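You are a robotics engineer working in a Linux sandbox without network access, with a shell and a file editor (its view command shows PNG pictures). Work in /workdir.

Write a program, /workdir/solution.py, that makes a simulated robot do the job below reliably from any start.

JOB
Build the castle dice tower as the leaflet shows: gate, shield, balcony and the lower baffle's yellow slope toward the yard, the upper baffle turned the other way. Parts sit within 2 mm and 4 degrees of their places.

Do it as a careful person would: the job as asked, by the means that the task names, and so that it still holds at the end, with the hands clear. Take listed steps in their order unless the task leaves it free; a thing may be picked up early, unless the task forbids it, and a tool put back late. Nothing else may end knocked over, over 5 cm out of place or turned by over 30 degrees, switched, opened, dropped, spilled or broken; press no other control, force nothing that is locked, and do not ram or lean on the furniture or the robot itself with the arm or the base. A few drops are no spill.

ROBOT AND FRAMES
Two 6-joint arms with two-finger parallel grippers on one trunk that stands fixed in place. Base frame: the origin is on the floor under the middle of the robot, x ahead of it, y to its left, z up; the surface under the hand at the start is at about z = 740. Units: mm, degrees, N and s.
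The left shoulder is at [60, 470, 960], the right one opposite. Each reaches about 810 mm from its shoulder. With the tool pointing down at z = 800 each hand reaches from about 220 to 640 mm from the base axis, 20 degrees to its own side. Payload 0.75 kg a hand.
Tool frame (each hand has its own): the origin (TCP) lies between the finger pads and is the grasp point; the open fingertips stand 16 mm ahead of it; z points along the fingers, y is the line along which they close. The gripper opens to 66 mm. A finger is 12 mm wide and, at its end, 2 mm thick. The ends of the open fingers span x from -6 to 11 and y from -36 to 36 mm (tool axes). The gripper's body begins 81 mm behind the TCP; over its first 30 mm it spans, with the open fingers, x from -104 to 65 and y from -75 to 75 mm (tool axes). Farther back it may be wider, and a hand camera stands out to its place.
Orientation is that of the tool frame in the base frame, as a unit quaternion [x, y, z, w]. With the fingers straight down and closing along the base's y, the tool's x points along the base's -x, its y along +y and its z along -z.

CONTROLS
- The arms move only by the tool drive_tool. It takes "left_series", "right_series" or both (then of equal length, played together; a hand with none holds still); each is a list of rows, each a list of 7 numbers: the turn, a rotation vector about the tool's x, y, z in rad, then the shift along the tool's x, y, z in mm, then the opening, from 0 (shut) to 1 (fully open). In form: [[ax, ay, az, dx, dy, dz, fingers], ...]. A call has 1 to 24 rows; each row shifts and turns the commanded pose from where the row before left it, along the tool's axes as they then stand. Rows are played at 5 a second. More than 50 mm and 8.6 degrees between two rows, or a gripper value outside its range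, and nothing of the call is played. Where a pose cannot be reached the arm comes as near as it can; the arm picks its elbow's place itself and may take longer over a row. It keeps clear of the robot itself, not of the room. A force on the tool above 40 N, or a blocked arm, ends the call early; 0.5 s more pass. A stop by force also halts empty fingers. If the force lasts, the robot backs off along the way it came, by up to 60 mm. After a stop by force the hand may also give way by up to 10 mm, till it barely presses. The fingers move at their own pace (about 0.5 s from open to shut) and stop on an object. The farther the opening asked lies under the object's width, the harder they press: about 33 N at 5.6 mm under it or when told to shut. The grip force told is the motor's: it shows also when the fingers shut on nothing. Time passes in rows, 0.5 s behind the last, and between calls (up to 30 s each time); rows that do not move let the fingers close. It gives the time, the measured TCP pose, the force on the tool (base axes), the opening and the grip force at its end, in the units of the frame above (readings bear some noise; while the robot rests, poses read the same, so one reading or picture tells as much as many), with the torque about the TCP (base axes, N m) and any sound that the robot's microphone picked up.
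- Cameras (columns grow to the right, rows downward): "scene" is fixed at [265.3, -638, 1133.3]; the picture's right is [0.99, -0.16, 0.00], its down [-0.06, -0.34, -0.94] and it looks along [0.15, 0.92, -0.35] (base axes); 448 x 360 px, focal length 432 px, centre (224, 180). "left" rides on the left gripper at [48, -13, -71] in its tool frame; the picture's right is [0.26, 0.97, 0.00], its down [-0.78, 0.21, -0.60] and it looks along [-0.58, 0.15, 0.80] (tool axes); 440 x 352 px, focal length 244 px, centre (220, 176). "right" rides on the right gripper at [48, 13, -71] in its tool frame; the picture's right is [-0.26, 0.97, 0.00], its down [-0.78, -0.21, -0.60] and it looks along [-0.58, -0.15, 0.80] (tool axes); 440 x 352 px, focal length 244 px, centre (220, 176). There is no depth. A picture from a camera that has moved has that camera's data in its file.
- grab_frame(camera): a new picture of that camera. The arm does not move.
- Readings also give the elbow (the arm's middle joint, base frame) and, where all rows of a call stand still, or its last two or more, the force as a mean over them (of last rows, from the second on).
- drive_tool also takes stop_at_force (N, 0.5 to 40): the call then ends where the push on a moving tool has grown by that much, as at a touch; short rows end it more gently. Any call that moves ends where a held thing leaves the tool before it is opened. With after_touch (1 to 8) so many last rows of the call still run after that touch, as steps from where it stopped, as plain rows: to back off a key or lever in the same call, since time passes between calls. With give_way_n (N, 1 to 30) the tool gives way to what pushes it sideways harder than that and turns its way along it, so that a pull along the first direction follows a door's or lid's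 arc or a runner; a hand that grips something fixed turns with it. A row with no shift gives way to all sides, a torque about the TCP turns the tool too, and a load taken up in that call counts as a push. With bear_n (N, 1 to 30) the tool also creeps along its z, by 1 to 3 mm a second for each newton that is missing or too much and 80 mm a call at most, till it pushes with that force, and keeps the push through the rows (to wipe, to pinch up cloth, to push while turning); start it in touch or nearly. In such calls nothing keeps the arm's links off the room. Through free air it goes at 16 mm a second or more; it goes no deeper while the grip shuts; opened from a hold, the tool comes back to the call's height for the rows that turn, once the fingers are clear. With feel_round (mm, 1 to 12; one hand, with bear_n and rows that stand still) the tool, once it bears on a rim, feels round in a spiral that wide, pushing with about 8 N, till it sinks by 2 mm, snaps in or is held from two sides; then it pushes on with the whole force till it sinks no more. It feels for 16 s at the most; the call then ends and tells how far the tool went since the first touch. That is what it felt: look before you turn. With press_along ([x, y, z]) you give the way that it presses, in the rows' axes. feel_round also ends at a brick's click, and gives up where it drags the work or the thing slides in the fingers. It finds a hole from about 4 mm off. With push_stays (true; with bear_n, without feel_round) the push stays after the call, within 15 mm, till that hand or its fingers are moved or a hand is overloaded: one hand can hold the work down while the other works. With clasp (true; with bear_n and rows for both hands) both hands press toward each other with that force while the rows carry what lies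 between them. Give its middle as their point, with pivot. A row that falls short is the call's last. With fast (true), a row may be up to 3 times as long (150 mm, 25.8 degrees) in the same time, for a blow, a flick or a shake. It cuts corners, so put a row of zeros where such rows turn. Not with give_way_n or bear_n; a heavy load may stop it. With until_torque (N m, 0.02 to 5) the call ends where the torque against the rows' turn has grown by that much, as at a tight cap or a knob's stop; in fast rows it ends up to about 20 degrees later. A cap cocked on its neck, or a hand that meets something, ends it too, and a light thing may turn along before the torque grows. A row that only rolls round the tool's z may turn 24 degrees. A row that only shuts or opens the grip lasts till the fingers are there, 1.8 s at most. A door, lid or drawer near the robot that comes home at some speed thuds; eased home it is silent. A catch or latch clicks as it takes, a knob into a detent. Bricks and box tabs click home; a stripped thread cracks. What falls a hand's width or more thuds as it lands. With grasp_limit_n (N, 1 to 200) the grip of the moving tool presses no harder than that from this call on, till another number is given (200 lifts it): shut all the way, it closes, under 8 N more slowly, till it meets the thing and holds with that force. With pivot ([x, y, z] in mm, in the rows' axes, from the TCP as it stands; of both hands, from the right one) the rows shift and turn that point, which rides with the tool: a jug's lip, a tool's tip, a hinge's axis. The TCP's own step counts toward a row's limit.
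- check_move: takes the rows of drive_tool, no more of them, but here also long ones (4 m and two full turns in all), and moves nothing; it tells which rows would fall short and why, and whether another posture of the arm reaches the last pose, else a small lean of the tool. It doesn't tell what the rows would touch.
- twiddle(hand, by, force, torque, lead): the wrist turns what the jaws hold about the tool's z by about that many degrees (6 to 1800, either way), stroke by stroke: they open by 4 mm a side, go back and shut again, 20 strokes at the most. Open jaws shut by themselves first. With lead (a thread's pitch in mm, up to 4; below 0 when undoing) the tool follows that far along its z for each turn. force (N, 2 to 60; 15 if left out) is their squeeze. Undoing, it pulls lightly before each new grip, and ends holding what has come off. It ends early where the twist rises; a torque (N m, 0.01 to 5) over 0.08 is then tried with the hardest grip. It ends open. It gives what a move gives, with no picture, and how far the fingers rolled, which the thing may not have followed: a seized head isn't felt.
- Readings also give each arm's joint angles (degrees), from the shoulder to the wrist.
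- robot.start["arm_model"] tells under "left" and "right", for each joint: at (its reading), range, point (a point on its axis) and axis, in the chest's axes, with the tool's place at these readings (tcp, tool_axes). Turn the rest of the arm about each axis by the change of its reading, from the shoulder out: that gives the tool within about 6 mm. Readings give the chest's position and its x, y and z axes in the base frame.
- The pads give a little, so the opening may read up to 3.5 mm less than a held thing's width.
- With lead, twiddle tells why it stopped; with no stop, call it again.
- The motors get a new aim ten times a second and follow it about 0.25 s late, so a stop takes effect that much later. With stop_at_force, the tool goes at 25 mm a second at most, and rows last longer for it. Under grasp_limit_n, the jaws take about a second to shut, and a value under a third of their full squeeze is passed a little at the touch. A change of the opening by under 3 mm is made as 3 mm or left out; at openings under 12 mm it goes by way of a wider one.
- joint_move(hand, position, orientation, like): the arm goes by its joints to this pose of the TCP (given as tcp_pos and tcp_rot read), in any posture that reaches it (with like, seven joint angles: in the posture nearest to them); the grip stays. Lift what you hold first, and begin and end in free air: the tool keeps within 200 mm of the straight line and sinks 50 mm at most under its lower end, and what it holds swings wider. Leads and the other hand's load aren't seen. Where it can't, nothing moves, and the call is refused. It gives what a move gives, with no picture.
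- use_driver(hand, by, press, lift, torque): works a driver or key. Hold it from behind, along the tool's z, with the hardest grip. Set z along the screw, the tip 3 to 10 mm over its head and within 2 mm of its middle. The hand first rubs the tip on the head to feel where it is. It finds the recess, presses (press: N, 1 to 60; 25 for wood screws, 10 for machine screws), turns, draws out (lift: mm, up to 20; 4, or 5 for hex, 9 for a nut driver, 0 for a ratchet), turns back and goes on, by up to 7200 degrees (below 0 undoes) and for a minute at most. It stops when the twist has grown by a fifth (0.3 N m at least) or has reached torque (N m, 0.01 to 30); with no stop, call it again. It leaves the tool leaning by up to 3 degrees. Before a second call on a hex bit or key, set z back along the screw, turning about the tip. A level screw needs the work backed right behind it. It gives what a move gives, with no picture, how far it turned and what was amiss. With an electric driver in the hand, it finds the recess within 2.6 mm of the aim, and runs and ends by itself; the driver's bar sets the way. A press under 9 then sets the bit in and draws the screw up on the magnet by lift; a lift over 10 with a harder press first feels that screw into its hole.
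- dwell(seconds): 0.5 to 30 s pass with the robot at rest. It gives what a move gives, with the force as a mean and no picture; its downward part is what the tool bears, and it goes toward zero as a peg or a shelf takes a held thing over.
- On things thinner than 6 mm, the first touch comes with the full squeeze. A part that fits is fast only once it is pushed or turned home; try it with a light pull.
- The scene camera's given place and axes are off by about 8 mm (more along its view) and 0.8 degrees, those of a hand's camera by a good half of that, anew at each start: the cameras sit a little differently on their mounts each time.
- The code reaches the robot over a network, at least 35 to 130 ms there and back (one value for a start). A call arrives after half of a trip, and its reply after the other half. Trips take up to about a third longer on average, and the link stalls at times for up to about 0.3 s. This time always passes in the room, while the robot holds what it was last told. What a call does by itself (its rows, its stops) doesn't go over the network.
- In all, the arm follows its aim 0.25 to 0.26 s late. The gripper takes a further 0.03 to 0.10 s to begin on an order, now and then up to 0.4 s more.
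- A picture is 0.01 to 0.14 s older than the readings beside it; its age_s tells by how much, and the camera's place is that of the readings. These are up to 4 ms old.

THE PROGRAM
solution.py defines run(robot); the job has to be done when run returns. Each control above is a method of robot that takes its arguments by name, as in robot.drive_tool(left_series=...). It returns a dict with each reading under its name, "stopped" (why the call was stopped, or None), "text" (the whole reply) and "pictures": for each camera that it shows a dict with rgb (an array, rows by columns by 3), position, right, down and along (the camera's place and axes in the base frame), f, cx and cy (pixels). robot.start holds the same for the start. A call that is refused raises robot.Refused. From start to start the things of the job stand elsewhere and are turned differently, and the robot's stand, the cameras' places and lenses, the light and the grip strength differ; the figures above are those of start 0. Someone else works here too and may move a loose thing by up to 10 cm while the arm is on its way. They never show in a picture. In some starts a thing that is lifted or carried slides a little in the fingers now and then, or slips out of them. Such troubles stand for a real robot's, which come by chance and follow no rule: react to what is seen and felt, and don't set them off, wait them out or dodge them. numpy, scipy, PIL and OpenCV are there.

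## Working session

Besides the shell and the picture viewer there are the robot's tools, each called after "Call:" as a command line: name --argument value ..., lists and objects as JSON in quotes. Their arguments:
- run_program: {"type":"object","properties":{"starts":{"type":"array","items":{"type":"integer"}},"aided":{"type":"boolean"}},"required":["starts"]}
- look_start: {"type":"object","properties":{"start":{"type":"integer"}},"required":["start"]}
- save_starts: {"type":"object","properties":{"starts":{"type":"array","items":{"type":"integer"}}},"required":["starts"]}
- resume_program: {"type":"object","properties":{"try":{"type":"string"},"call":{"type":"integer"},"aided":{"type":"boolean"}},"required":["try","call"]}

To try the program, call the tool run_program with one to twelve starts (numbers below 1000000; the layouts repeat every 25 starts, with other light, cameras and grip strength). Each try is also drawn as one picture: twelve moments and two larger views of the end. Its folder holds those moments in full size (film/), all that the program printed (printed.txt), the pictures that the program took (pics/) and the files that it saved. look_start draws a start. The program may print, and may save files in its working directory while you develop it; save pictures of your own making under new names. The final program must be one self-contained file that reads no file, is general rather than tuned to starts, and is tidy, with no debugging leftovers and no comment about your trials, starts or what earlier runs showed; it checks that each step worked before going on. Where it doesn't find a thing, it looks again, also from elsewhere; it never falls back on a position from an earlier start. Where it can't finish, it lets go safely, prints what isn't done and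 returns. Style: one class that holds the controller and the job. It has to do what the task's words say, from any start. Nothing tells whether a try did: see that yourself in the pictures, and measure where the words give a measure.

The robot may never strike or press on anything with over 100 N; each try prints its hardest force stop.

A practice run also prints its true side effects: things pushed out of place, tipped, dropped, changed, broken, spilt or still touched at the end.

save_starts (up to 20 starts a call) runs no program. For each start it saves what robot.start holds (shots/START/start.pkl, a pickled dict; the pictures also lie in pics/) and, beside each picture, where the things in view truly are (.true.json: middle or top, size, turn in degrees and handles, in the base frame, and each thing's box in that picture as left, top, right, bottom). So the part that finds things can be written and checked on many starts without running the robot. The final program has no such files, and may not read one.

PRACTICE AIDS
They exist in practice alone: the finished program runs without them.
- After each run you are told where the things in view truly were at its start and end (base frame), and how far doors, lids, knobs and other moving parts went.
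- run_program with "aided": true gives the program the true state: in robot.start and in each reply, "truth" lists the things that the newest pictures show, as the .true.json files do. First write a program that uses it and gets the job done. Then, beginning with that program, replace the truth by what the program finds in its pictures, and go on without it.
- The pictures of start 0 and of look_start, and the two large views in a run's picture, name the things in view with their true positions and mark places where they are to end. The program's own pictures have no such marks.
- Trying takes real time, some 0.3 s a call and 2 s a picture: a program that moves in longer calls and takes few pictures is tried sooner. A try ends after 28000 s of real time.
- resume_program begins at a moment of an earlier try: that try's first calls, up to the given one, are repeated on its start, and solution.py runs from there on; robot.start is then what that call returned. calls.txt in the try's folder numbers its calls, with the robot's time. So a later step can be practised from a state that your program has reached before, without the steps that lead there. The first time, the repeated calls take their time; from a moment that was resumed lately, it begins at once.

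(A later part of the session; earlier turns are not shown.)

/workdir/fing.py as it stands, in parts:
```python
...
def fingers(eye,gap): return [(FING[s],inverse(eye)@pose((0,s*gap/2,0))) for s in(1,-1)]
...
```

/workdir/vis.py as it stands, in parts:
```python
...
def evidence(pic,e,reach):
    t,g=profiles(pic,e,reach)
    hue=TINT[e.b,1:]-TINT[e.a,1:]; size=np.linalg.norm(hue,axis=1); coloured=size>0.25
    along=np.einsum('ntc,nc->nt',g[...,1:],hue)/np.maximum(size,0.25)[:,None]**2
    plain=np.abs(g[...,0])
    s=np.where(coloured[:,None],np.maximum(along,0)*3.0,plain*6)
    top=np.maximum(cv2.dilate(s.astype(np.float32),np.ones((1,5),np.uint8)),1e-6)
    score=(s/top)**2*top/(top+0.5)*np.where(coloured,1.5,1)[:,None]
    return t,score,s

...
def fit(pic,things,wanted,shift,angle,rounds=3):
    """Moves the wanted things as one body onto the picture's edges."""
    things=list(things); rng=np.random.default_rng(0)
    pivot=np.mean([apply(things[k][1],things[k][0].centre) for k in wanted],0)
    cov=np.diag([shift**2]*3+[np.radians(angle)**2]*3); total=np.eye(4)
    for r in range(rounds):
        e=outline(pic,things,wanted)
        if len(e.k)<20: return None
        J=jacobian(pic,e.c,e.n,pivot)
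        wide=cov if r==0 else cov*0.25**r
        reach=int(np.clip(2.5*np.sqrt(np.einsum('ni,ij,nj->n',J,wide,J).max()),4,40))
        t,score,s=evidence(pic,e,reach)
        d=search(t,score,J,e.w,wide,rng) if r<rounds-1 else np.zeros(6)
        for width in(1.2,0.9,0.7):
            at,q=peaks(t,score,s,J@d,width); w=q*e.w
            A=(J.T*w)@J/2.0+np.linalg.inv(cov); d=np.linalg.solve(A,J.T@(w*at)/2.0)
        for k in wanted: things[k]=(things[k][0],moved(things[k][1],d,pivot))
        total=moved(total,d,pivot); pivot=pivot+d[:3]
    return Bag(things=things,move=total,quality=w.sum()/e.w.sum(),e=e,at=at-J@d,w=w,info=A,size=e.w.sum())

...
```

```bash
cd /workdir; cat sheet.py; python sheet.py runs/008_start8/log.pkl tmp/a.png 0.9 5 0 1 2 3 4 5 6 7 8 9 10 11 12 13 14; python - <<'E'
import pickle,cv2,numpy as np
ims=[]
for s in range(12):
    L=pickle.load(open(f'runs/008_start{s}/log.pkl','rb'))
    L=[l for l in L if l['tag']=='survey']
    ims.append(cv2.rotate(np.asarray(L[4 if s%2 else 11]['pic']['rgb'])[:,:,::-1],cv2.ROTATE_180))
cv2.imwrite('tmp/b.png',np.vstack([np.hstack(ims[i:i+4]) for i in(0,4,8)]))
E
```

```text
import sys,pickle,cv2,numpy as np
# sheet.py log out scale cols idx...
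L=pickle.load(open(sys.argv[1],'rb')); s=float(sys.argv[3]); cols=int(sys.argv[4])
idx=[]
for a in sys.argv[5:]:
    if '-' in a: i,j=a.split('-'); idx+=list(range(int(i),int(j)+1))
    else: idx.append(int(a))
ims=[]
for i in idx:
    im=cv2.rotate(L[i]['pic']['rgb'][:,:,::-1].copy(),cv2.ROTATE_180)
    im=cv2.resize(im,None,fx=s,fy=s,interpolation=cv2.INTER_CUBIC)
    cv2.putText(im,f"{i} {L[i]['tag']}",(5,15),0,0.45,(0,255,255),1); ims.append(im)
while len(ims)%cols: ims.append(np.zeros_like(ims[0]))
cv2.imwrite(sys.argv[2],np.vstack([np.hstack(ims[i:i+cols]) for i in range(0,len(ims),cols)]))
```

View /workdir/tmp/a.png

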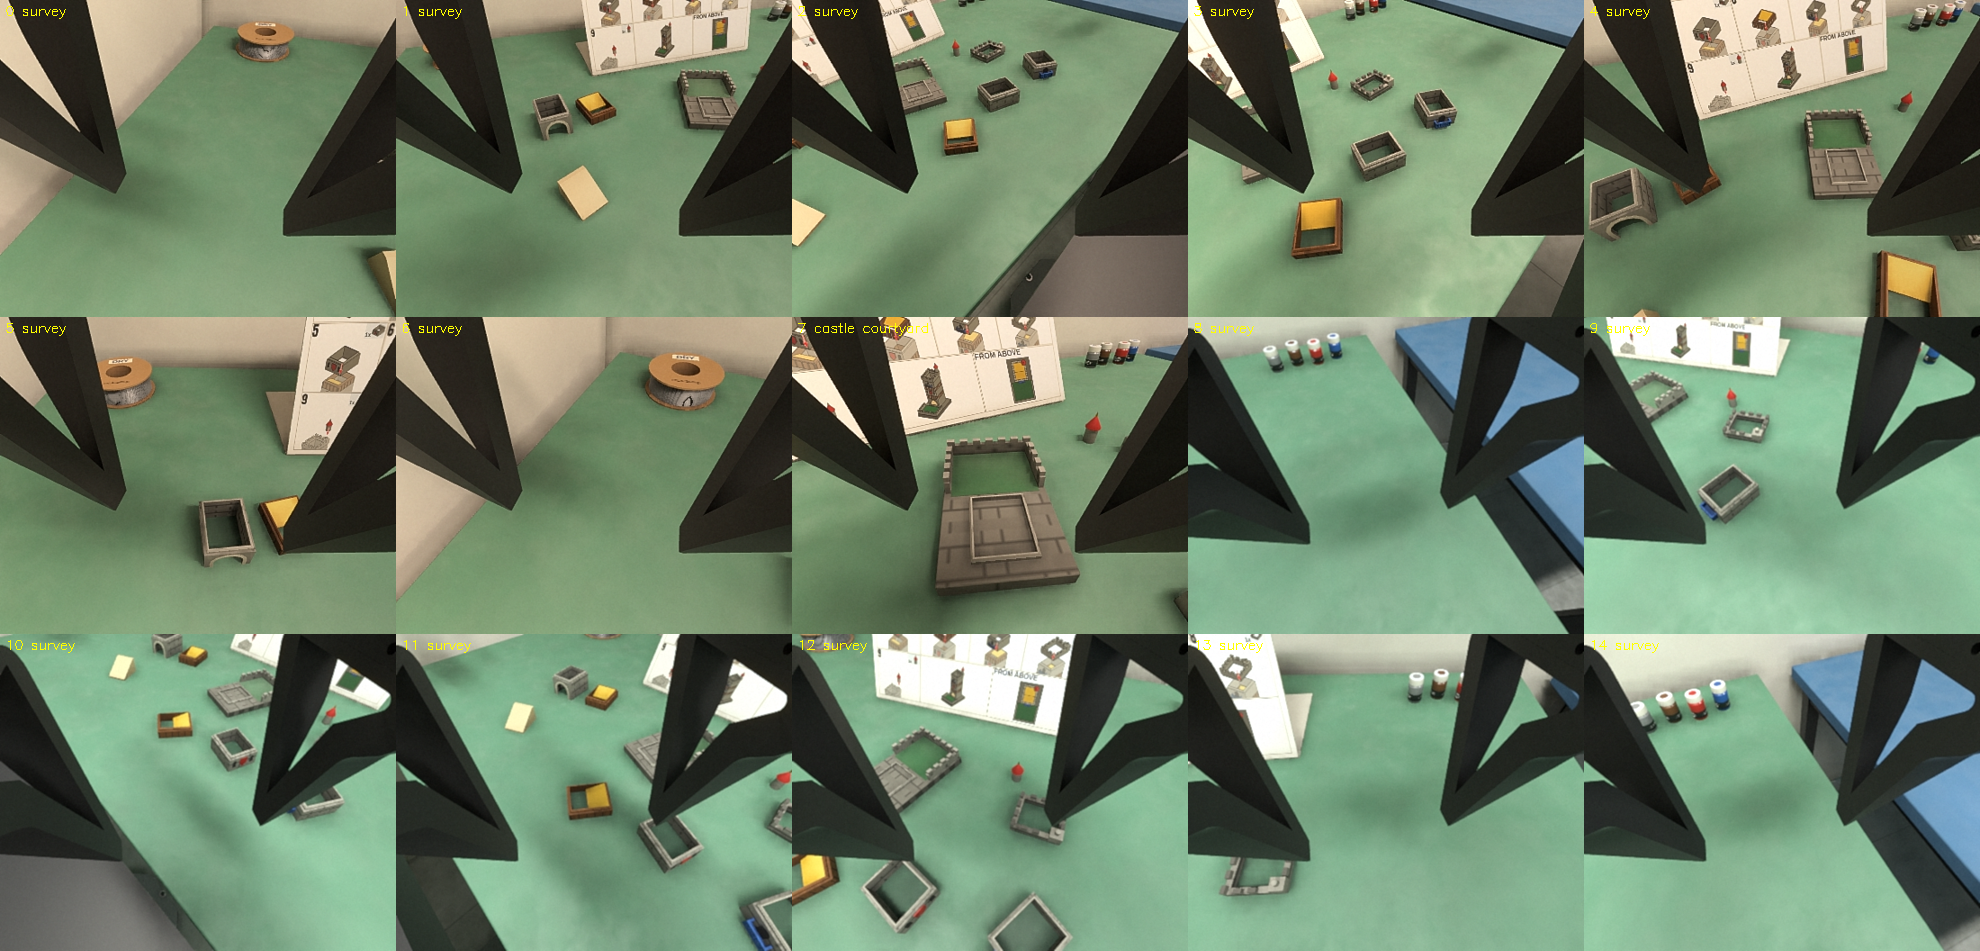

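View /workdir/tmp/b.png

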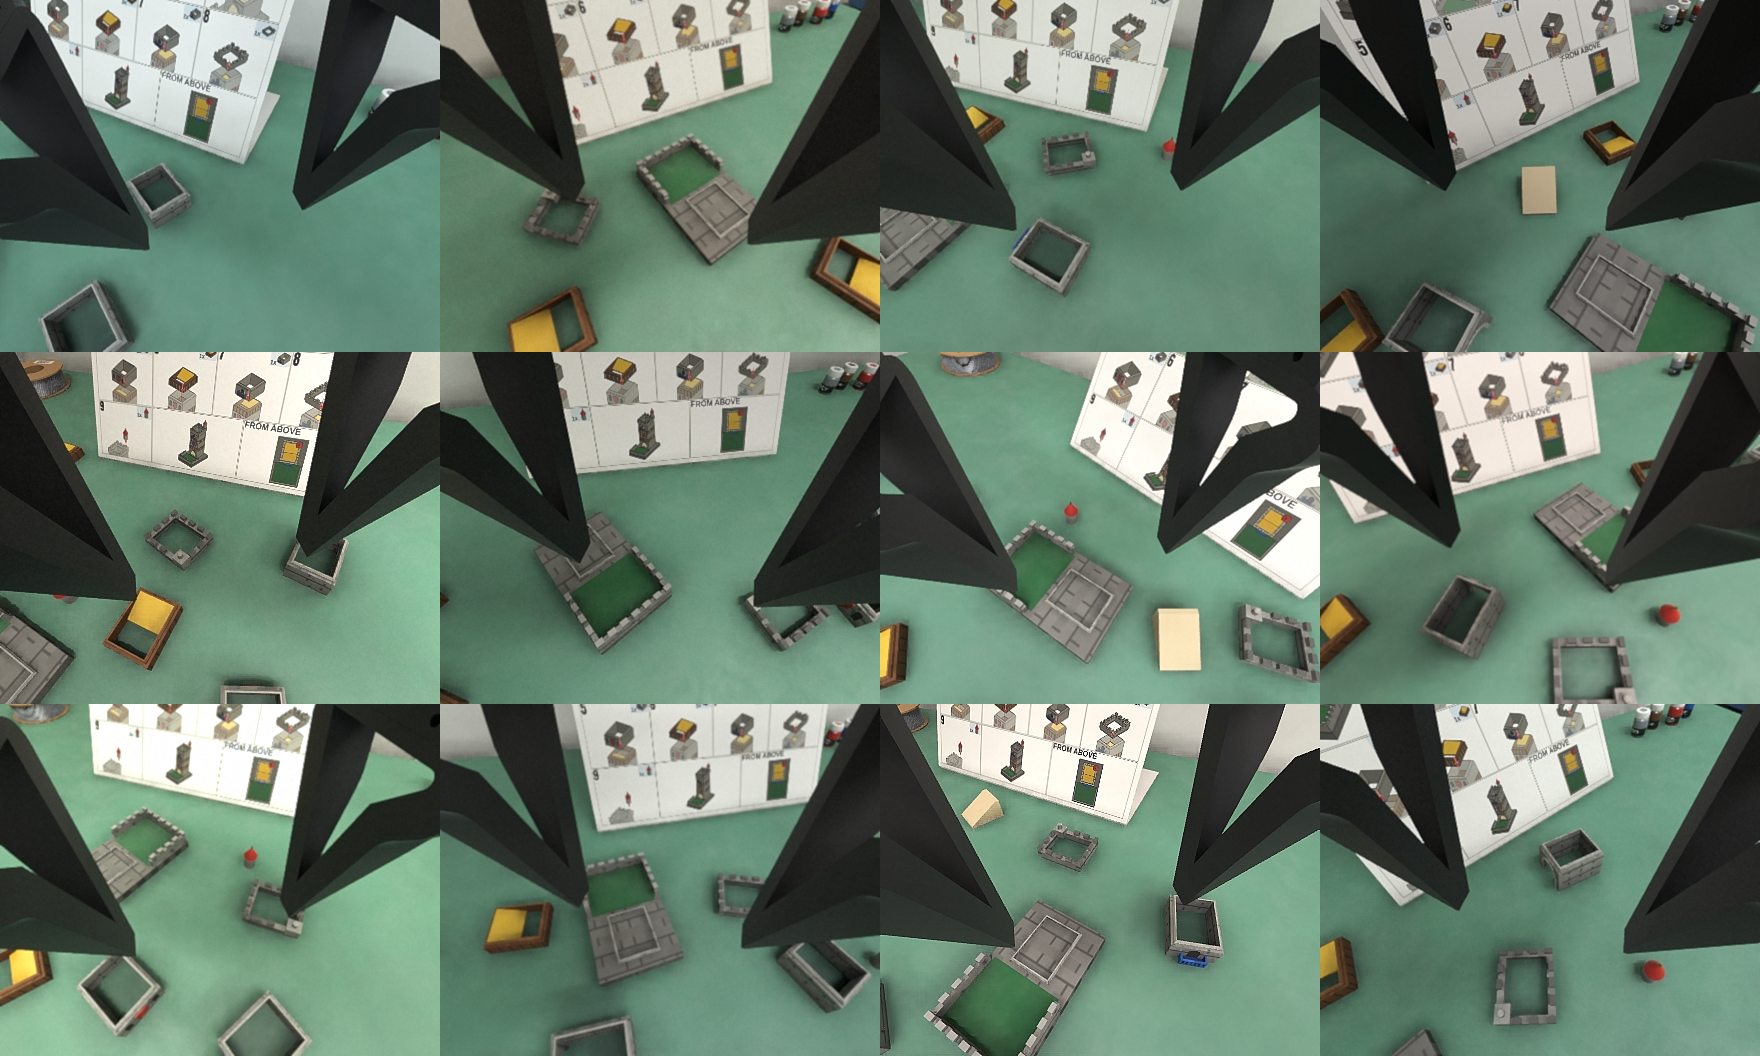

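```bash
mkdir -p /workdir/src; cd /workdir/src; cat > a_head.py <<'E'
"""Builds the castle dice tower with two arms and their hand cameras.

Parts are found by matching their shapes to the pictures. One Kalman filter holds the parts'
poses and the errors of both arms, so every look also calibrates the arm that took it.
Units are mm and degrees; a pose is a 4 x 4 matrix; a twist is a shift and a rotation vector.
"""
import heapq
import itertools
from types import SimpleNamespace as Bag

import cv2
import numpy as np
from scipy.ndimage import map_coordinates
from scipy.optimize import minimize
from scipy.spatial import ConvexHull
from scipy.spatial.transform import Rotation


# ---------------------------------------------------------------- poses

def pose(position=(0, 0, 0), rotation=np.eye(3)):
    position, rotation = np.asarray(position, float), np.asarray(rotation)
    T = np.zeros(np.broadcast_shapes(position.shape[:-1], rotation.shape[:-2]) + (4, 4))
    T[..., :3, :3], T[..., :3, 3], T[..., 3, 3] = rotation, position, 1
    return T


def shift(x=0, y=0, z=0):
    return pose(np.stack(np.broadcast_arrays(x, y, z), -1))


def turn(axis, degrees):
    i, j = {"x": (1, 2), "y": (2, 0), "z": (0, 1)}[axis]
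    c, s = np.cos(np.radians(degrees)), np.sin(np.radians(degrees))
    T = np.zeros(np.shape(degrees) + (4, 4)) + np.eye(4)
    T[..., i, i], T[..., i, j], T[..., j, i], T[..., j, j] = c, -s, s, c
    return T


def inverse(T):
    back = np.swapaxes(T[..., :3, :3], -1, -2)
    return pose(-(back @ T[..., :3, 3:])[..., 0], back)


def apply(T, points):
    return np.asarray(points) @ np.swapaxes(T[..., :3, :3], -1, -2) + (T[..., None, :3, 3] if T.ndim > 2 else T[:3, 3])


def twist(d):
    return pose(d[..., :3], Rotation.from_rotvec(np.radians(d[..., 3:])).as_matrix())


def untwist(T):
    return np.concatenate([T[..., :3, 3], np.degrees(Rotation.from_matrix(T[..., :3, :3]).as_rotvec())], -1)


def heading(T):
    return np.degrees(np.arctan2(T[..., 1, 0], T[..., 0, 0]))


def wrap(degrees):
    return (degrees + 180) % 360 - 180


def norm(v):
    return np.linalg.norm(v, axis=-1)


E
cat > b_shapes.py <<'E'
# ---------------------------------------------------------------- shapes of the parts (front = -y)

GREEN, STONE, WOOD, YELLOW, BEIGE, RED, BLUE, FINGER = range(8)
DIM = dict(a=27, b=33, wall=5, ledge=2.4, lip=5, ch=1.4, hg=40, hs=28, hb=16, skirt=2, rebz=5.5, arch=17, archz=16.5,
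           sl_z0=21, sl_y1=3, sl_z1=7, sl_t=2, bal_x=14.3, bal_y=42, bal_z0=5, bal_z1=15, bal_t=2.4,
           sh_x=7.3, sh_z1=25, sh_zm=14, sh_z0=6, ra=21.6, rb=27.5, rh=31, r0=3.4, rflat=4,
           cz=14, cin=1.7, cw=5.1, cwz=27, cmz=32, cy=-8, rim_y=32.2, cm=4, cms=14.05, cmy0=-56.2, gy=-4,
           bz0=5.5, bz1=16, bmz=22, bmt=5, bmw=4.5, bmx=24.5, bmy=16, blk=16, blkz=22.5, pegr=3.5, pegz=30, pegc=0.8, bin=7,
           tr=7.8, tz=20, trr=10, tcz=35, ttz=40, ttr=1.5)


def block(x0, x1, y0, y1, z0, z1, paint=STONE):
    return np.array(list(itertools.product((x0, x1), (y0, y1), (z0, z1))), float), paint


def ring(a, b, profile, paint=STONE, sides=range(4)):
    """Mitred walls round the half sizes a x b; the profile lists (inset, height)."""
    corners = [(-1, -1), (1, -1), (1, 1), (-1, 1), (-1, -1)]
    return [(np.array([(sx * (a - o), sy * (b - o), z) for sx, sy in corners[k:k + 2] for o, z in profile], float), paint)
            for k in sides]


def wall(a, b, thickness, z0, z1, paint=STONE, sides=range(4)):
    return ring(a, b, [(0, z0), (thickness, z0), (thickness, z1), (0, z1)], paint, sides)


def prism(axis, start, end, outline, paint):
    return np.array([np.insert(p, axis, s) for p in np.array(outline, float) for s in (start, end)]), paint


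def lathe(x, y, profile, paint=STONE, facets=20):
    angles = np.arange(facets) * 2 * np.pi / facets
    return np.array([(x + r * np.cos(a), y + r * np.sin(a), z) for r, z in profile for a in angles]), paint


def part_pieces(dim=DIM):
    """Each kind of part as a list of convex pieces (corner points, paint)."""
    p = Bag(**dim)

    def lip(z, paint=STONE):
        top = z + p.lip
        return ring(p.a, p.b, [(p.wall, z), (p.ledge, z), (p.ledge, top - p.ch), (p.ledge + p.ch, top), (p.wall, top)], paint)

    def storey(height, paint=STONE, sides=range(4)):
        return (wall(p.a, p.b, p.skirt, 0, p.rebz, paint, sides) + wall(p.a, p.b, p.wall, p.rebz, height, paint, sides)
                + lip(height, paint))

    gate = storey(p.hg, sides=(1, 2, 3))
    for s in (-1, 1):
        gate += [block(s * p.arch, s * p.a, -p.b, p.wall - p.b, p.rebz, p.hg), block(s * p.arch, s * p.a, -p.b, p.skirt - p.b, 0, p.rebz)]
    arch = [(p.arch * np.cos(a), p.archz + p.arch * np.sin(a)) for a in np.linspace(0, np.pi, 7)]
    gate += [prism(1, -p.b, p.wall - p.b, [u, v, (u[0], p.hg), (v[0], p.hg)], STONE) for u, v in zip(arch, arch[1:])]

    slope = [(y, z - d) for y, z in ((p.wall - p.b, p.sl_z0), (p.sl_y1, p.sl_z1)) for d in (0, p.sl_t)]
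    baffle = storey(p.hb, WOOD) + [prism(0, p.wall - p.a, p.a - p.wall, slope, YELLOW)]

    arms = [(-p.sh_x, p.sh_z1), (p.sh_x, p.sh_z1), (p.sh_x, p.sh_zm), (0, p.sh_z0), (-p.sh_x, p.sh_zm)]
    shield = storey(p.hs) + [prism(1, -p.b - 0.5, -p.b, arms, RED)]

    balcony = storey(p.hs) + [block(-p.bal_x, p.bal_x, -p.bal_y, -p.b, p.bal_z0, p.bal_z0 + 2, BLUE),
                              block(-p.bal_x, p.bal_x, -p.bal_y, p.bal_t - p.bal_y, p.bal_z0 + 2, p.bal_z1, BLUE)]
    balcony += [block(s * p.bal_x, s * (p.bal_x - p.bal_t), p.bal_t - p.bal_y, -p.b, p.bal_z0 + 2, p.bal_z1, BLUE) for s in (-1, 1)]

    ramp = [prism(0, -p.ra, p.ra, [(-p.rb, 0), (p.rb, 0), (p.rb, p.rh), (p.rb - p.rflat, p.rh), (-p.rb, p.r0)], BEIGE)]

    x, y = 48 - p.cin, p.cin - 76
    yard = [block(-48, 48, -76, 76, 0, p.cz), block(-x, x, y, y + p.cw, p.cz, p.cwz)]
    yard += [block(k * p.cms - p.cm, k * p.cms + p.cm, y, y + p.cw, p.cwz, p.cmz) for k in range(-3, 4)]
    for s in (-1, 1):
        yard.append(block(s * x, s * (x - p.cw), y + p.cw, p.cy, p.cz, p.cwz))
        yard += [block(s * x, s * (x - p.cw), m - p.cm, m + p.cm, p.cwz, p.cmz) for m in p.cmy0 + p.cms * np.arange(4)]
    yard.append(block(p.cw - x, x - p.cw, y + p.cw, p.gy, p.cz, p.cz + 0.2, GREEN))
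    yard += [(points + [0, p.rim_y, 0], paint) for points, paint in lip(p.cz)]

    crown = wall(p.a, p.b, p.skirt, 0, p.bz0) + wall(29, 35, p.bin, p.bz0, p.bz1)
    for s, along_x, along_y in ((-1, (-1, -1 / 3, 1 / 3, 1), (-1, 0, 1)), (1, (-1, -1 / 3, 1 / 3), (-1, 0))):
        crown += [block(k * p.bmx - p.bmw, k * p.bmx + p.bmw, s * 35, s * (35 - p.bmt), p.bz1, p.bmz) for k in along_x]
        crown += [block(s * 29, s * (29 - p.bmt), k * p.bmy - p.bmw, k * p.bmy + p.bmw, p.bz1, p.bmz) for k in along_y]
    crown += [block(29 - p.blk, 29, 35 - p.blk, 35, p.bz1, p.blkz),
              lathe(29 - p.blk / 2, 35 - p.blk / 2, [(p.pegr, p.blkz), (p.pegr, p.pegz - p.pegc), (p.pegr - p.pegc, p.pegz)])]

    turret = [lathe(0, 0, [(p.tr, 0), (p.tr, p.tz)]), lathe(0, 0, [(p.trr, p.tz), (p.ttr, p.tcz)], RED),
              lathe(0, 0, [(p.ttr, p.tcz), (0.3, p.ttz)], YELLOW, 6)]
    return dict(yard=yard, ramp=ramp, gate=gate, baffle=baffle, shield=shield, balcony=balcony, crown=crown, turret=turret)


def finger_pieces(side):
    blade = [(x, y, 16) for x in (-1.9, 8.1) for y in (0.1, 1.4)] + [(x, y, -40) for x in (-20.6, 19.6) for y in (4.9, 24.4)]
    knuckle = [(x, y, z) for y in (4.5, 28)
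               for x, z in ((19.6, -40), (27, -48), (29, -55), (27, -61), (21, -66), (21, -81), (-22, -81), (-25, -55), (-20.6, -40))]
    return [(np.array(points) * [1, side, 1], FINGER) for points in (blade, knuckle)]


def make_model(pieces, spacing=1.5):
    """Face planes for ray casting, and points along every edge that can show."""
    m = Bag(points=[points for points, _ in pieces], paint=np.array([paint for _, paint in pieces]))
    planes, rows, first = [], [], 0
    for points in m.points:
        hull = ConvexHull(points)
        normals = hull.equations[:, :3]
        planes.append(hull.equations[np.unique(hull.equations.round(4) + 0.0, axis=0, return_index=True)[1]])
        for f, k in np.ndindex(hull.neighbors.shape):
            g = hull.neighbors[f, k]
            if g > f and normals[f] @ normals[g] < 0.9999:
                i, j = np.delete(hull.simplices[f], k)
                n, edge = max(1, round(norm(points[i] - points[j]) / spacing)), len(rows)
                rows += [(edge, first + i, first + j, (s + 0.5) / n, *normals[f], *normals[g]) for s in range(n)]
        first += len(points)
    most = max(map(len, planes))
    m.planes = np.array([np.vstack([q] + [q[:1]] * (most - len(q))) for q in planes])
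    m.corners = np.vstack(m.points)
    m.centre, m.half = (m.corners.max(0) + m.corners.min(0)) / 2, np.ptp(m.corners, axis=0) / 2

    rows = np.array(rows)
    (edge, i, j), share, n1, n2 = rows[:, :3].astype(int).T, rows[:, 3:4], rows[:, 4:7], rows[:, 7:]
    along = m.corners[j] - m.corners[i]
    p, along = m.corners[i] + share * along, along / norm(along)[:, None]
    around = []
    for a in np.arange(12) * np.pi / 6 + 0.13:
        probe = p + 0.05 * (np.cos(a) * n1 + np.sin(a) * np.cross(along, n1))
        within = (np.einsum("pkj,nj->npk", m.planes[:, :, :3], probe) + m.planes[:, :, 3] < 0).all(2)
        around.append(np.where(within, m.paint, -1).max(1))
    around = np.array(around).T
    filled, smooth = (around >= 0).sum(1), (n1 * n2).sum(1) > 0.93
    two_paints = np.where(around >= 0, around, 99).min(1) != around.max(1)
    k = np.flatnonzero((filled < 12) & ((filled != 6) | two_paints | smooth))
    k = k[np.sort(np.unique(np.round(p[k] / 0.05).astype(int), axis=0, return_index=True)[1])]
    m.p, m.along, m.edge, m.n1, m.n2, m.smooth = p[k], along[k], edge[k], n1[k], n2[k], smooth[k]
    m.i, m.j, m.share = i[k], j[k], share[k]
    return m


MODELS = {kind: make_model(pieces) for kind, pieces in part_pieces().items()}
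FINGERS = {side: make_model(finger_pieces(side)) for side in (1, -1)}


E
cat > c_kin.py <<'E'
# ---------------------------------------------------------------- arm geometry

TABLE_Z = 740
UPPER_ARM, FOREARM, HAND, CRANK = 305.9, 300.0, 199.7, 11.31
SHOULDERS = {"left": np.array([60, 470, 960.0]), "right": np.array([60, -470, 960.0])}
JOINT_MIN = np.array([-120, -100, 22, -110, 15, -171])
JOINT_MAX = np.array([120, 67, 172, 110, 122, 171])
DOWN = turn("y", 180)


def links(side, q):
    """Poses of elbow, wrist and tool for the joint angles q."""
    q = np.moveaxis(np.asarray(q, float), -1, 0)
    elbow = pose(SHOULDERS[side]) @ turn("z", q[0]) @ turn("y", q[1] + CRANK) @ shift(z=UPPER_ARM)
    wrist = elbow @ turn("y", q[2] - CRANK) @ shift(z=FOREARM)
    return elbow, wrist, wrist @ turn("z", q[3]) @ turn("y", q[4]) @ turn("z", q[5]) @ shift(z=HAND)


def joints_for(side, T):
    """Joint angles for the tool pose T, elbow up; NaN where it is out of reach."""
    x, y, z = np.moveaxis(T[..., :3, 3] - HAND * T[..., :3, 2] - SHOULDERS[side], -1, 0)
    r = np.hypot(x, y)
    d = np.hypot(r, z)
    d = np.where(d < UPPER_ARM + FOREARM, d, np.nan)
    upper = np.arctan2(r, z) - np.arccos(np.clip((UPPER_ARM ** 2 + d * d - FOREARM ** 2) / (2 * UPPER_ARM * d), -1, 1))
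    fore = np.degrees(np.arctan2(r - UPPER_ARM * np.sin(upper), z - UPPER_ARM * np.cos(upper)))
    swing, lift = np.degrees(np.arctan2(y, x)), np.degrees(upper) - CRANK
    M = turn("y", -fore) @ turn("z", -swing) @ T
    wrist = np.arctan2(M[..., 1, 2], M[..., 0, 2]), np.arccos(np.clip(M[..., 2, 2], -1, 1)), np.arctan2(M[..., 2, 1], -M[..., 2, 0])
    return np.stack([swing, lift, fore - lift, *np.degrees(wrist)], -1)


def within_limits(q, spare=0):
    return ((q > JOINT_MIN + spare) & (q < JOINT_MAX - spare)).all(-1)


def bending(q, errors):
    """How far the joints truly are from their readings: fixed offsets and sag under the arm's weight."""
    upper, fore = np.sin(np.radians(q[..., 1] + CRANK)), np.sin(np.radians(q[..., 1] + q[..., 2]))
    hand = np.sin(np.radians(q[..., 1] + q[..., 2] + q[..., 4]))
    load = np.stack([0 * hand, upper + 0.7 * fore + 0.2 * hand - 1, fore + 0.3 * hand - 1, 0 * hand, hand, 0 * hand], -1)
    return errors[..., :6] + errors[..., 6:12] * load


def true_tool(side, q, errors):
    """Tool pose at the readings q, given the arm's errors: offsets, sag, place of shoulder and of fingers."""
    base = pose(SHOULDERS[side]) @ twist(errors[..., 12:18]) @ pose(-SHOULDERS[side])
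    return base @ links(side, q + bending(q, errors))[2] @ twist(errors[..., 18:])


def readings_for(side, T, errors):
    """Inverse of true_tool."""
    base = pose(SHOULDERS[side]) @ twist(errors[12:18]) @ pose(-SHOULDERS[side])
    q = joints_for(side, inverse(base) @ T @ inverse(twist(errors[18:])))
    return q - bending(q - bending(q, errors), errors)


E
cat > d_vis.py <<'E'
# ---------------------------------------------------------------- pictures
# A "scene" is a list of (model, pose in the camera's frame).

# Per paint: brightness, green against red, blue against both; logarithmic and relative to the table.
TINTS = np.array([[0, 0, 0], [0, -0.45, 0], [-0.7, -0.9, -0.6], [0, -0.7, -1.1], [0.45, -0.55, -0.3],
                  [-0.5, -1.7, -0.6], [-0.6, 0.1, 0.9], [-1.4, -0.45, 0]])
TINT_SPREAD = np.array([[0.7, 0.12, 0.12], [0.7, 0.12, 0.12], [0.45, 0.22, 0.22], [0.5, 0.16, 0.3], [0.3, 0.12, 0.12],
                        [0.6, 0.35, 0.3], [0.7, 0.3, 0.3]])


def log_colours(rgb):
    r, g, b = np.moveaxis(np.log(np.asarray(rgb, np.float32) + 6), -1, 0)
    return np.stack([(r + g + b) / 3, g - r, b - (r + g) / 2], -1)


def table_colour(shots):
    colours = np.concatenate([log_colours(shot["rgb"]).reshape(-1, 3) for shot in shots])
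    colours = colours[(colours[:, 0] > 4.2) & (colours[:, 1] > 0.2) & (colours[:, 2] < 0.3)]
    return np.median(colours, 0).astype(np.float32)


def make_picture(shot, table):
    """A picture with its colours taken relative to the table's, and each pixel's odds for each paint."""
    tint = log_colours(shot["rgb"]) - table
    soft = cv2.GaussianBlur(tint, (0, 0), 0.6)
    odds = np.stack([(1 + (((soft - mean) / spread) ** 2).sum(-1) / 4) ** -3.5 for mean, spread in zip(TINTS, TINT_SPREAD)])
    return Bag(tint=tint, odds=(odds / odds.sum(0)).astype(np.float32), f=float(shot["f"]),
               middle=np.array([shot["cx"], shot["cy"]]) - 0.5, size=np.array(tint.shape[1::-1]))


def project(pic, points):
    return points[..., :2] / points[..., 2:] * pic.f + pic.middle


def rays(pic, pixels):
    return np.concatenate([(pixels - pic.middle) / pic.f, np.ones(np.shape(pixels)[:-1] + (1,))], -1)


def cast(pic, scene, pixels):
    """What shows at these pixels: inverse depth, index in the scene, paint and surface normal."""
    ray = rays(pic, pixels).T.astype(np.float32)
    n = len(pixels)
    near, who, paint, normal = np.zeros(n, np.float32), np.full(n, -1), np.full(n, GREEN), np.zeros((n, 3))
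    for k, (m, T) in enumerate(scene):
        normals = m.planes[:, :, :3] @ T[:3, :3].T
        offsets = m.planes[:, :, 3] - normals @ T[:3, 3]
        facing = offsets > 0
        slopes = (-normals / np.where(np.abs(offsets) < 1e-6, -1e-6, offsets)[:, :, None]).astype(np.float32)
        corners, starts = apply(T, m.corners), np.cumsum([0] + [len(p) for p in m.points[:-1]])
        flat = corners[:, :2] / np.maximum(corners[:, 2:], 1e-3)
        ahead = np.minimum.reduceat(corners[:, 2], starts)[:, None] > 1
        low = np.where(ahead, np.minimum.reduceat(flat, starts), -9)
        high = np.where(ahead, np.maximum.reduceat(flat, starts), 9)
        some = (low < ray[:2].max(1, initial=-9)).all(1) & (high > ray[:2].min(1, initial=9)).all(1) & facing.any(1)
        for j in np.flatnonzero(some):
            s = np.flatnonzero((ray[0] > low[j, 0]) & (ray[0] < high[j, 0]) & (ray[1] > low[j, 1]) & (ray[1] < high[j, 1]))
            crossing = slopes[j] @ ray[:, s]
            front = crossing[facing[j]]
            entry = front.min(0)
            hit = (entry > crossing[~facing[j]].max(0, initial=0)) & (entry > near[s])
            s = s[hit]
            near[s], who[s], paint[s] = entry[hit], k, m.paint[j]
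            normal[s] = normals[j, facing[j]][front[:, hit].argmin(0)]
    return near, who, paint, normal


def grid(low, high, step):
    return np.stack(np.meshgrid(np.arange(low[0], high[0], step), np.arange(low[1], high[1], step)), -1)


def covered(pic, scene, grow=7):
    """Mask of the pixels that the scene covers, a little grown."""
    pixels = grid((1.5, 1.5), pic.size, 4)
    hit = (cast(pic, scene, pixels.reshape(-1, 2))[1] >= 0).reshape(pixels.shape[:2]).astype(np.uint8)
    return cv2.dilate(cv2.resize(hit, tuple(pic.size), interpolation=cv2.INTER_NEAREST), np.ones((grow, grow), np.uint8)) > 0


def select(bag, keep):
    return Bag(**{name: values[keep] for name, values in vars(bag).items()})


def outline(pic, scene, wanted):
    """Visible edge points of the wanted things, with the change of colour expected across each."""
    found = []
    for k in wanted:
        m, T = scene[k]
        points = apply(T, m.p)
        f1, f2 = (((n @ T[:3, :3].T) * points).sum(1) < 0 for n in (m.n1, m.n2))
        i = np.flatnonzero(np.where(m.smooth, f1 != f2, f1 | f2) & (points[:, 2] > 15))
        found.append((np.full(len(i), k), i, m.edge[i] + 100000 * k, points[i], m.along[i] @ T[:3, :3].T))
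    e = Bag(**dict(zip(("thing", "index", "edge", "point", "along"), map(np.concatenate, zip(*found)))))
    e.pixel = project(pic, e.point)
    tangent = project(pic, e.point + e.along) - e.pixel
    e.normal = tangent[:, ::-1] * [-1, 1] / (norm(tangent)[:, None] + 1e-9)
    e.weight = np.minimum(1.5 * norm(tangent), 3)
    e = select(e, ((e.pixel > 3) & (e.pixel < pic.size - 4)).all(1))

    offsets = (-0.05, 0.05, -1, 1, -4, 4)
    near, _, paint, normal = (x.reshape(len(offsets), len(e.pixel), *x.shape[1:])
                              for x in cast(pic, scene, np.concatenate([e.pixel + o * e.normal for o in offsets])))
    e.hue = TINTS[paint[3], 1:] - TINTS[paint[2], 1:]
    e.light = np.where(paint[2] == paint[3], (normal[3] - normal[2]) @ pic.up, 0)
    step = np.abs(1 / np.maximum(near[2], 1e-4) - 1 / np.maximum(near[3], 1e-4))
    shows = (paint[2] != paint[3]) | (norm(normal[2] - normal[3]) > 0.3) | (step > 2.5)
    e.weight *= np.where(paint[2] != paint[3], 1.5, 0.4 + 0.8 * np.minimum(np.abs(e.light), 1))
    return select(e, shows & (np.maximum(near[0], near[1]) < 1 / (e.point[:, 2] - 0.6)) & ~(paint[2:] == FINGER).any(0))


def evidence(pic, e, reach):
    """For offsets along each edge point's normal: how well an edge there suits, and its raw strength."""
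    offsets = np.arange(-reach - 0.5, reach + 0.51, 0.5)
    at = (e.pixel[:, None] + offsets[:, None] * e.normal[:, None]).astype(np.float32)
    values = cv2.remap(pic.tint, at[..., 0], at[..., 1], cv2.INTER_LINEAR, borderMode=cv2.BORDER_REPLICATE)
    single = values[:, 2:] - values[:, :-2]
    slope, count = single.copy(), np.ones(len(single))
    for s in (1, 2):
        same = (e.edge[s:] == e.edge[:-s]) & (e.index[s:] - e.index[:-s] == s) & (e.hue[s:] == e.hue[:-s]).all(1)
        for mine, other in ((slice(s, None), slice(-s)), (slice(-s), slice(s, None))):
            slope[mine] += single[other] * same[:, None, None]
            count[mine] += same
    slope /= count[:, None, None]
    contrast = norm(e.hue)[:, None]
    by_hue = 3 * np.maximum(np.einsum("ntc,nc->nt", slope[..., 1:], e.hue), 0) / np.maximum(contrast, 0.25) ** 2
    wrong_way = slope[..., 0] * e.light[:, None] < 0
    by_light = 6 * np.abs(slope[..., 0]) * np.where(wrong_way & (np.abs(e.light) > 0.5)[:, None], 0.25, 1)
    strength = np.where(contrast > 0, by_hue, by_light).astype(np.float32)
    top = np.maximum(cv2.dilate(strength, np.ones((1, 5), np.uint8)), 1e-6)
    return offsets[1:-1], strength ** 2 / top / (top + 0.5), strength


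def edge_motion(pic, e, T):
    """How the edge points move along their normals for a twist of the frame T."""
    pull = np.c_[e.normal, -(e.normal * e.point[:, :2]).sum(1) / e.point[:, 2]] * (pic.f / e.point[:, 2:])
    return np.c_[pull @ T[:3, :3], np.radians(np.cross(e.point - T[:3, 3], pull) @ T[:3, :3])]


def search(offsets, score, motion, weight, cov):
    """The twist that best puts the edges on the evidence, by annealed sampling from its prior."""
    rng = np.random.default_rng(0)
    root = np.linalg.cholesky(cov)
    rows = rng.permutation(len(motion))[:350]
    motion, weight = motion[rows] @ root, weight[rows] / weight[rows].sum()
    gains, axes = np.linalg.eigh((motion.T * weight) @ motion)
    best = np.zeros((1, 6))
    for blur, spread, count, keep in ((3.2, 99, 1200, 40), (2, 1.5, 1000, 24), (1.2, 0.7, 700, 12), (0.6, 0.35, 400, 1)):
        table = cv2.GaussianBlur(score[rows], (0, 1), blur)
        table[:, [0, -1]] = table.mean(1, keepdims=True)
        steps = rng.standard_normal((count, 6)) * np.minimum(1, spread / np.sqrt(np.maximum(gains, 1e-9)))
        z = np.vstack([best, best[rng.integers(len(best), size=count)] + steps @ axes.T])
        cells = np.clip(np.rint((z @ motion.T - offsets[0]) * 2), 0, len(offsets) - 1).astype(int)
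        merit = table[np.arange(len(rows)), cells] @ weight - 0.004 * (z * z).sum(1)
        best = z[np.argsort(-merit)[:keep]]
    return root @ best[0]


def nearest_peaks(offsets, score, strength, expected, width):
    pull = score * np.exp(-0.5 * ((offsets - expected[:, None]) / width) ** 2)
    pull = pull[:, 1:-1] * (strength[:, 1:-1] >= np.maximum(strength[:, 2:], strength[:, :-2]))
    rows, i = np.arange(len(pull)), pull.argmax(1)
    a, b, c = (strength[rows, i + k] for k in range(3))
    return offsets[i + 1] + 0.25 * np.clip((a - c) / np.minimum(a - 2 * b + c, -1e-6), -1, 1), pull[rows, i]


def fit(pic, members, T, others, cov):
    """Moves a rigid group of (model, pose in the group) from the pose T onto the picture's edges.

    Gives the new pose, the share of edges found, and the normal equations of the edges alone.
    """
    start, wanted = T, range(len(members))
    for narrowing in (1, 0.25, 0.06):
        e = outline(pic, [(m, T @ place) for m, place in members] + others, wanted)
        if e.weight.sum() < 25:
            return None
        motion = edge_motion(pic, e, T)
        spread = np.sqrt(narrowing * np.einsum("ni,ij,nj->n", motion, cov, motion).max())
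        offsets, score, strength = evidence(pic, e, int(np.clip(2.5 * spread, 4, 36)))
        d = search(offsets, score, motion, e.weight, cov * narrowing) if spread > 0.8 else np.zeros(6)
        prior = np.linalg.inv(cov)
        for width in (1.2, 0.9, 0.7):
            at, found = nearest_peaks(offsets, score, strength, motion @ d, width)
            weighted = motion.T * (found * e.weight / 4)
            info, pull = weighted @ motion, weighted @ at
            d = np.linalg.solve(info + prior, pull - prior @ untwist(inverse(start) @ T))
        T = T @ twist(d)
    return Bag(T=T, quality=found @ e.weight / e.weight.sum(), length=e.weight.sum(), info=info, pull=pull - info @ d)


def paint_match(pic, scene, hidden, reach=0):
    """Slides the scene's paints over the picture by up to reach pixels.

    Gives the best shift, the area explained there, and the visible and whole areas (pixels).
    """
    corners = np.vstack([apply(T, m.corners) for m, T in scene])
    nothing = Bag(shift=np.zeros(2), score=0, visible=0, area=1)
    if corners[:, 2].min() < 10:
        return nothing
    corners = project(pic, corners)
    low, high = np.maximum(corners.min(0), -reach - 60), np.minimum(corners.max(0), pic.size + reach + 60)
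    if (high - low).min() < 3:
        return nothing
    step = max(1, np.sqrt((high - low).prod()) / 45)
    pixels = grid(low, high, step)
    paints = cast(pic, scene, pixels.reshape(-1, 2))[2].reshape(pixels.shape[:2])
    pad = int(np.ceil(reach / step))
    at = (low + step * grid((-pad, -pad), np.add(paints.shape[::-1], pad), 1)).astype(np.float32)
    shown = cv2.remap((~hidden).astype(np.float32), at[..., 0], at[..., 1], cv2.INTER_NEAREST)
    scores = np.zeros((2 * pad + 1, 2 * pad + 1), np.float32)
    for paint in set(np.unique(paints)) - {GREEN}:
        gain = cv2.remap(pic.odds[paint] - pic.odds[GREEN], at[..., 0], at[..., 1], cv2.INTER_LINEAR)
        scores += cv2.matchTemplate(gain * shown, (paints == paint).astype(np.float32), cv2.TM_CCORR)
    row, column = np.unravel_index(scores.argmax(), scores.shape)
    solid = paints != GREEN
    visible = (shown[row:row + len(solid), column:column + solid.shape[1]] * solid).sum()
    return Bag(shift=step * np.array([column - pad, row - pad]), score=scores.max() * step ** 2,
               visible=visible * step ** 2, area=max(1, solid.sum()) * step ** 2)


def slid(pic, T, centre, pixels):
    """The pose T, moved across the picture so that the point centre shifts by so many pixels."""
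    return shift(*(pixels * apply(T, centre)[2] / pic.f)) @ T


def find_mount(pic, side, gap):
    """Pose of a hand's camera in its tool frame, from the outline of the fingers."""
    s = 1 if side == "left" else -1
    axes = [[0.256 * s, 0.9667, 0], [-0.7757, 0.2054 * s, -0.5968], [-0.5769, 0.1528 * s, 0.8024]]
    nominal = pose((48, -13 * s, -71), Rotation.from_matrix(np.transpose(axes)).as_matrix())
    points, ahead = [], []
    for flip in ([1, 1, 1], [1, -1, 1]):
        for a, b, n in (((-1.9, 0.1, 16), (-14, 3.2, -20), 25), ((-1.9, 0.1, 16), (8.1, 0.1, 16), 7),
                        ((8.1, 1.4, 16), (14.5, 14.2, -15), 25)):
            line = np.linspace(a, b, n) + [0, gap / 2, 0]
            points.append(line * flip)
            ahead.append((line + 0.01 * np.subtract(b, a)) * flip)
    points, ahead = np.vstack(points), np.vstack(ahead)
    core = np.array([3, gap / 2 + 6, -10]) * np.c_[np.ones(len(points)), np.sign(points[:, 1]), np.ones(len(points))]

    def cost(d, image, width):
        d = np.r_[d, np.zeros(6 - len(d))] * [1, 1, 1, 0.06, 0.06, 0.06]
        pixel, further, inner = project(pic, apply(inverse(nominal @ twist(d)), np.array([points, ahead, core])))
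        normal = (further - pixel)[:, ::-1] * [-1, 1] / norm(further - pixel)[:, None]
        normal *= np.sign(((pixel - inner) * normal).sum(1))[:, None]
        out, within = (map_coordinates(image, (pixel + o * normal).T[::-1], order=1, mode="nearest") for o in (width, -width))
        return -np.tanh(out - within).mean() + 0.0005 * ((d[:3] / 6) ** 2).sum() + 0.002 * ((d[3:] / 0.4) ** 2).sum()

    d = np.zeros(3)
    for width, method, count in ((16, "Powell", 3), (6, "Powell", 3), (2.5, "Powell", 3), (1, "BFGS", 6)):
        image = cv2.GaussianBlur(pic.tint[..., 0], (0, 0), 0.7 * width)
        d = minimize(cost, np.r_[d, np.zeros(count - len(d))], args=(image, width), method=method).x
    return nominal @ twist(d * [1, 1, 1, 0.06, 0.06, 0.06])


E
cd /workdir; cat > mk.sh <<'E'
#!/bin/bash
cd /workdir; cat src/[a-z]_*.py > castle.py
E
chmod +x mk.sh; ./mk.sh; time python -c "import castle"
```

```text
real	0m1.298s
user	0m1.141s
sys	0m0.190s
```

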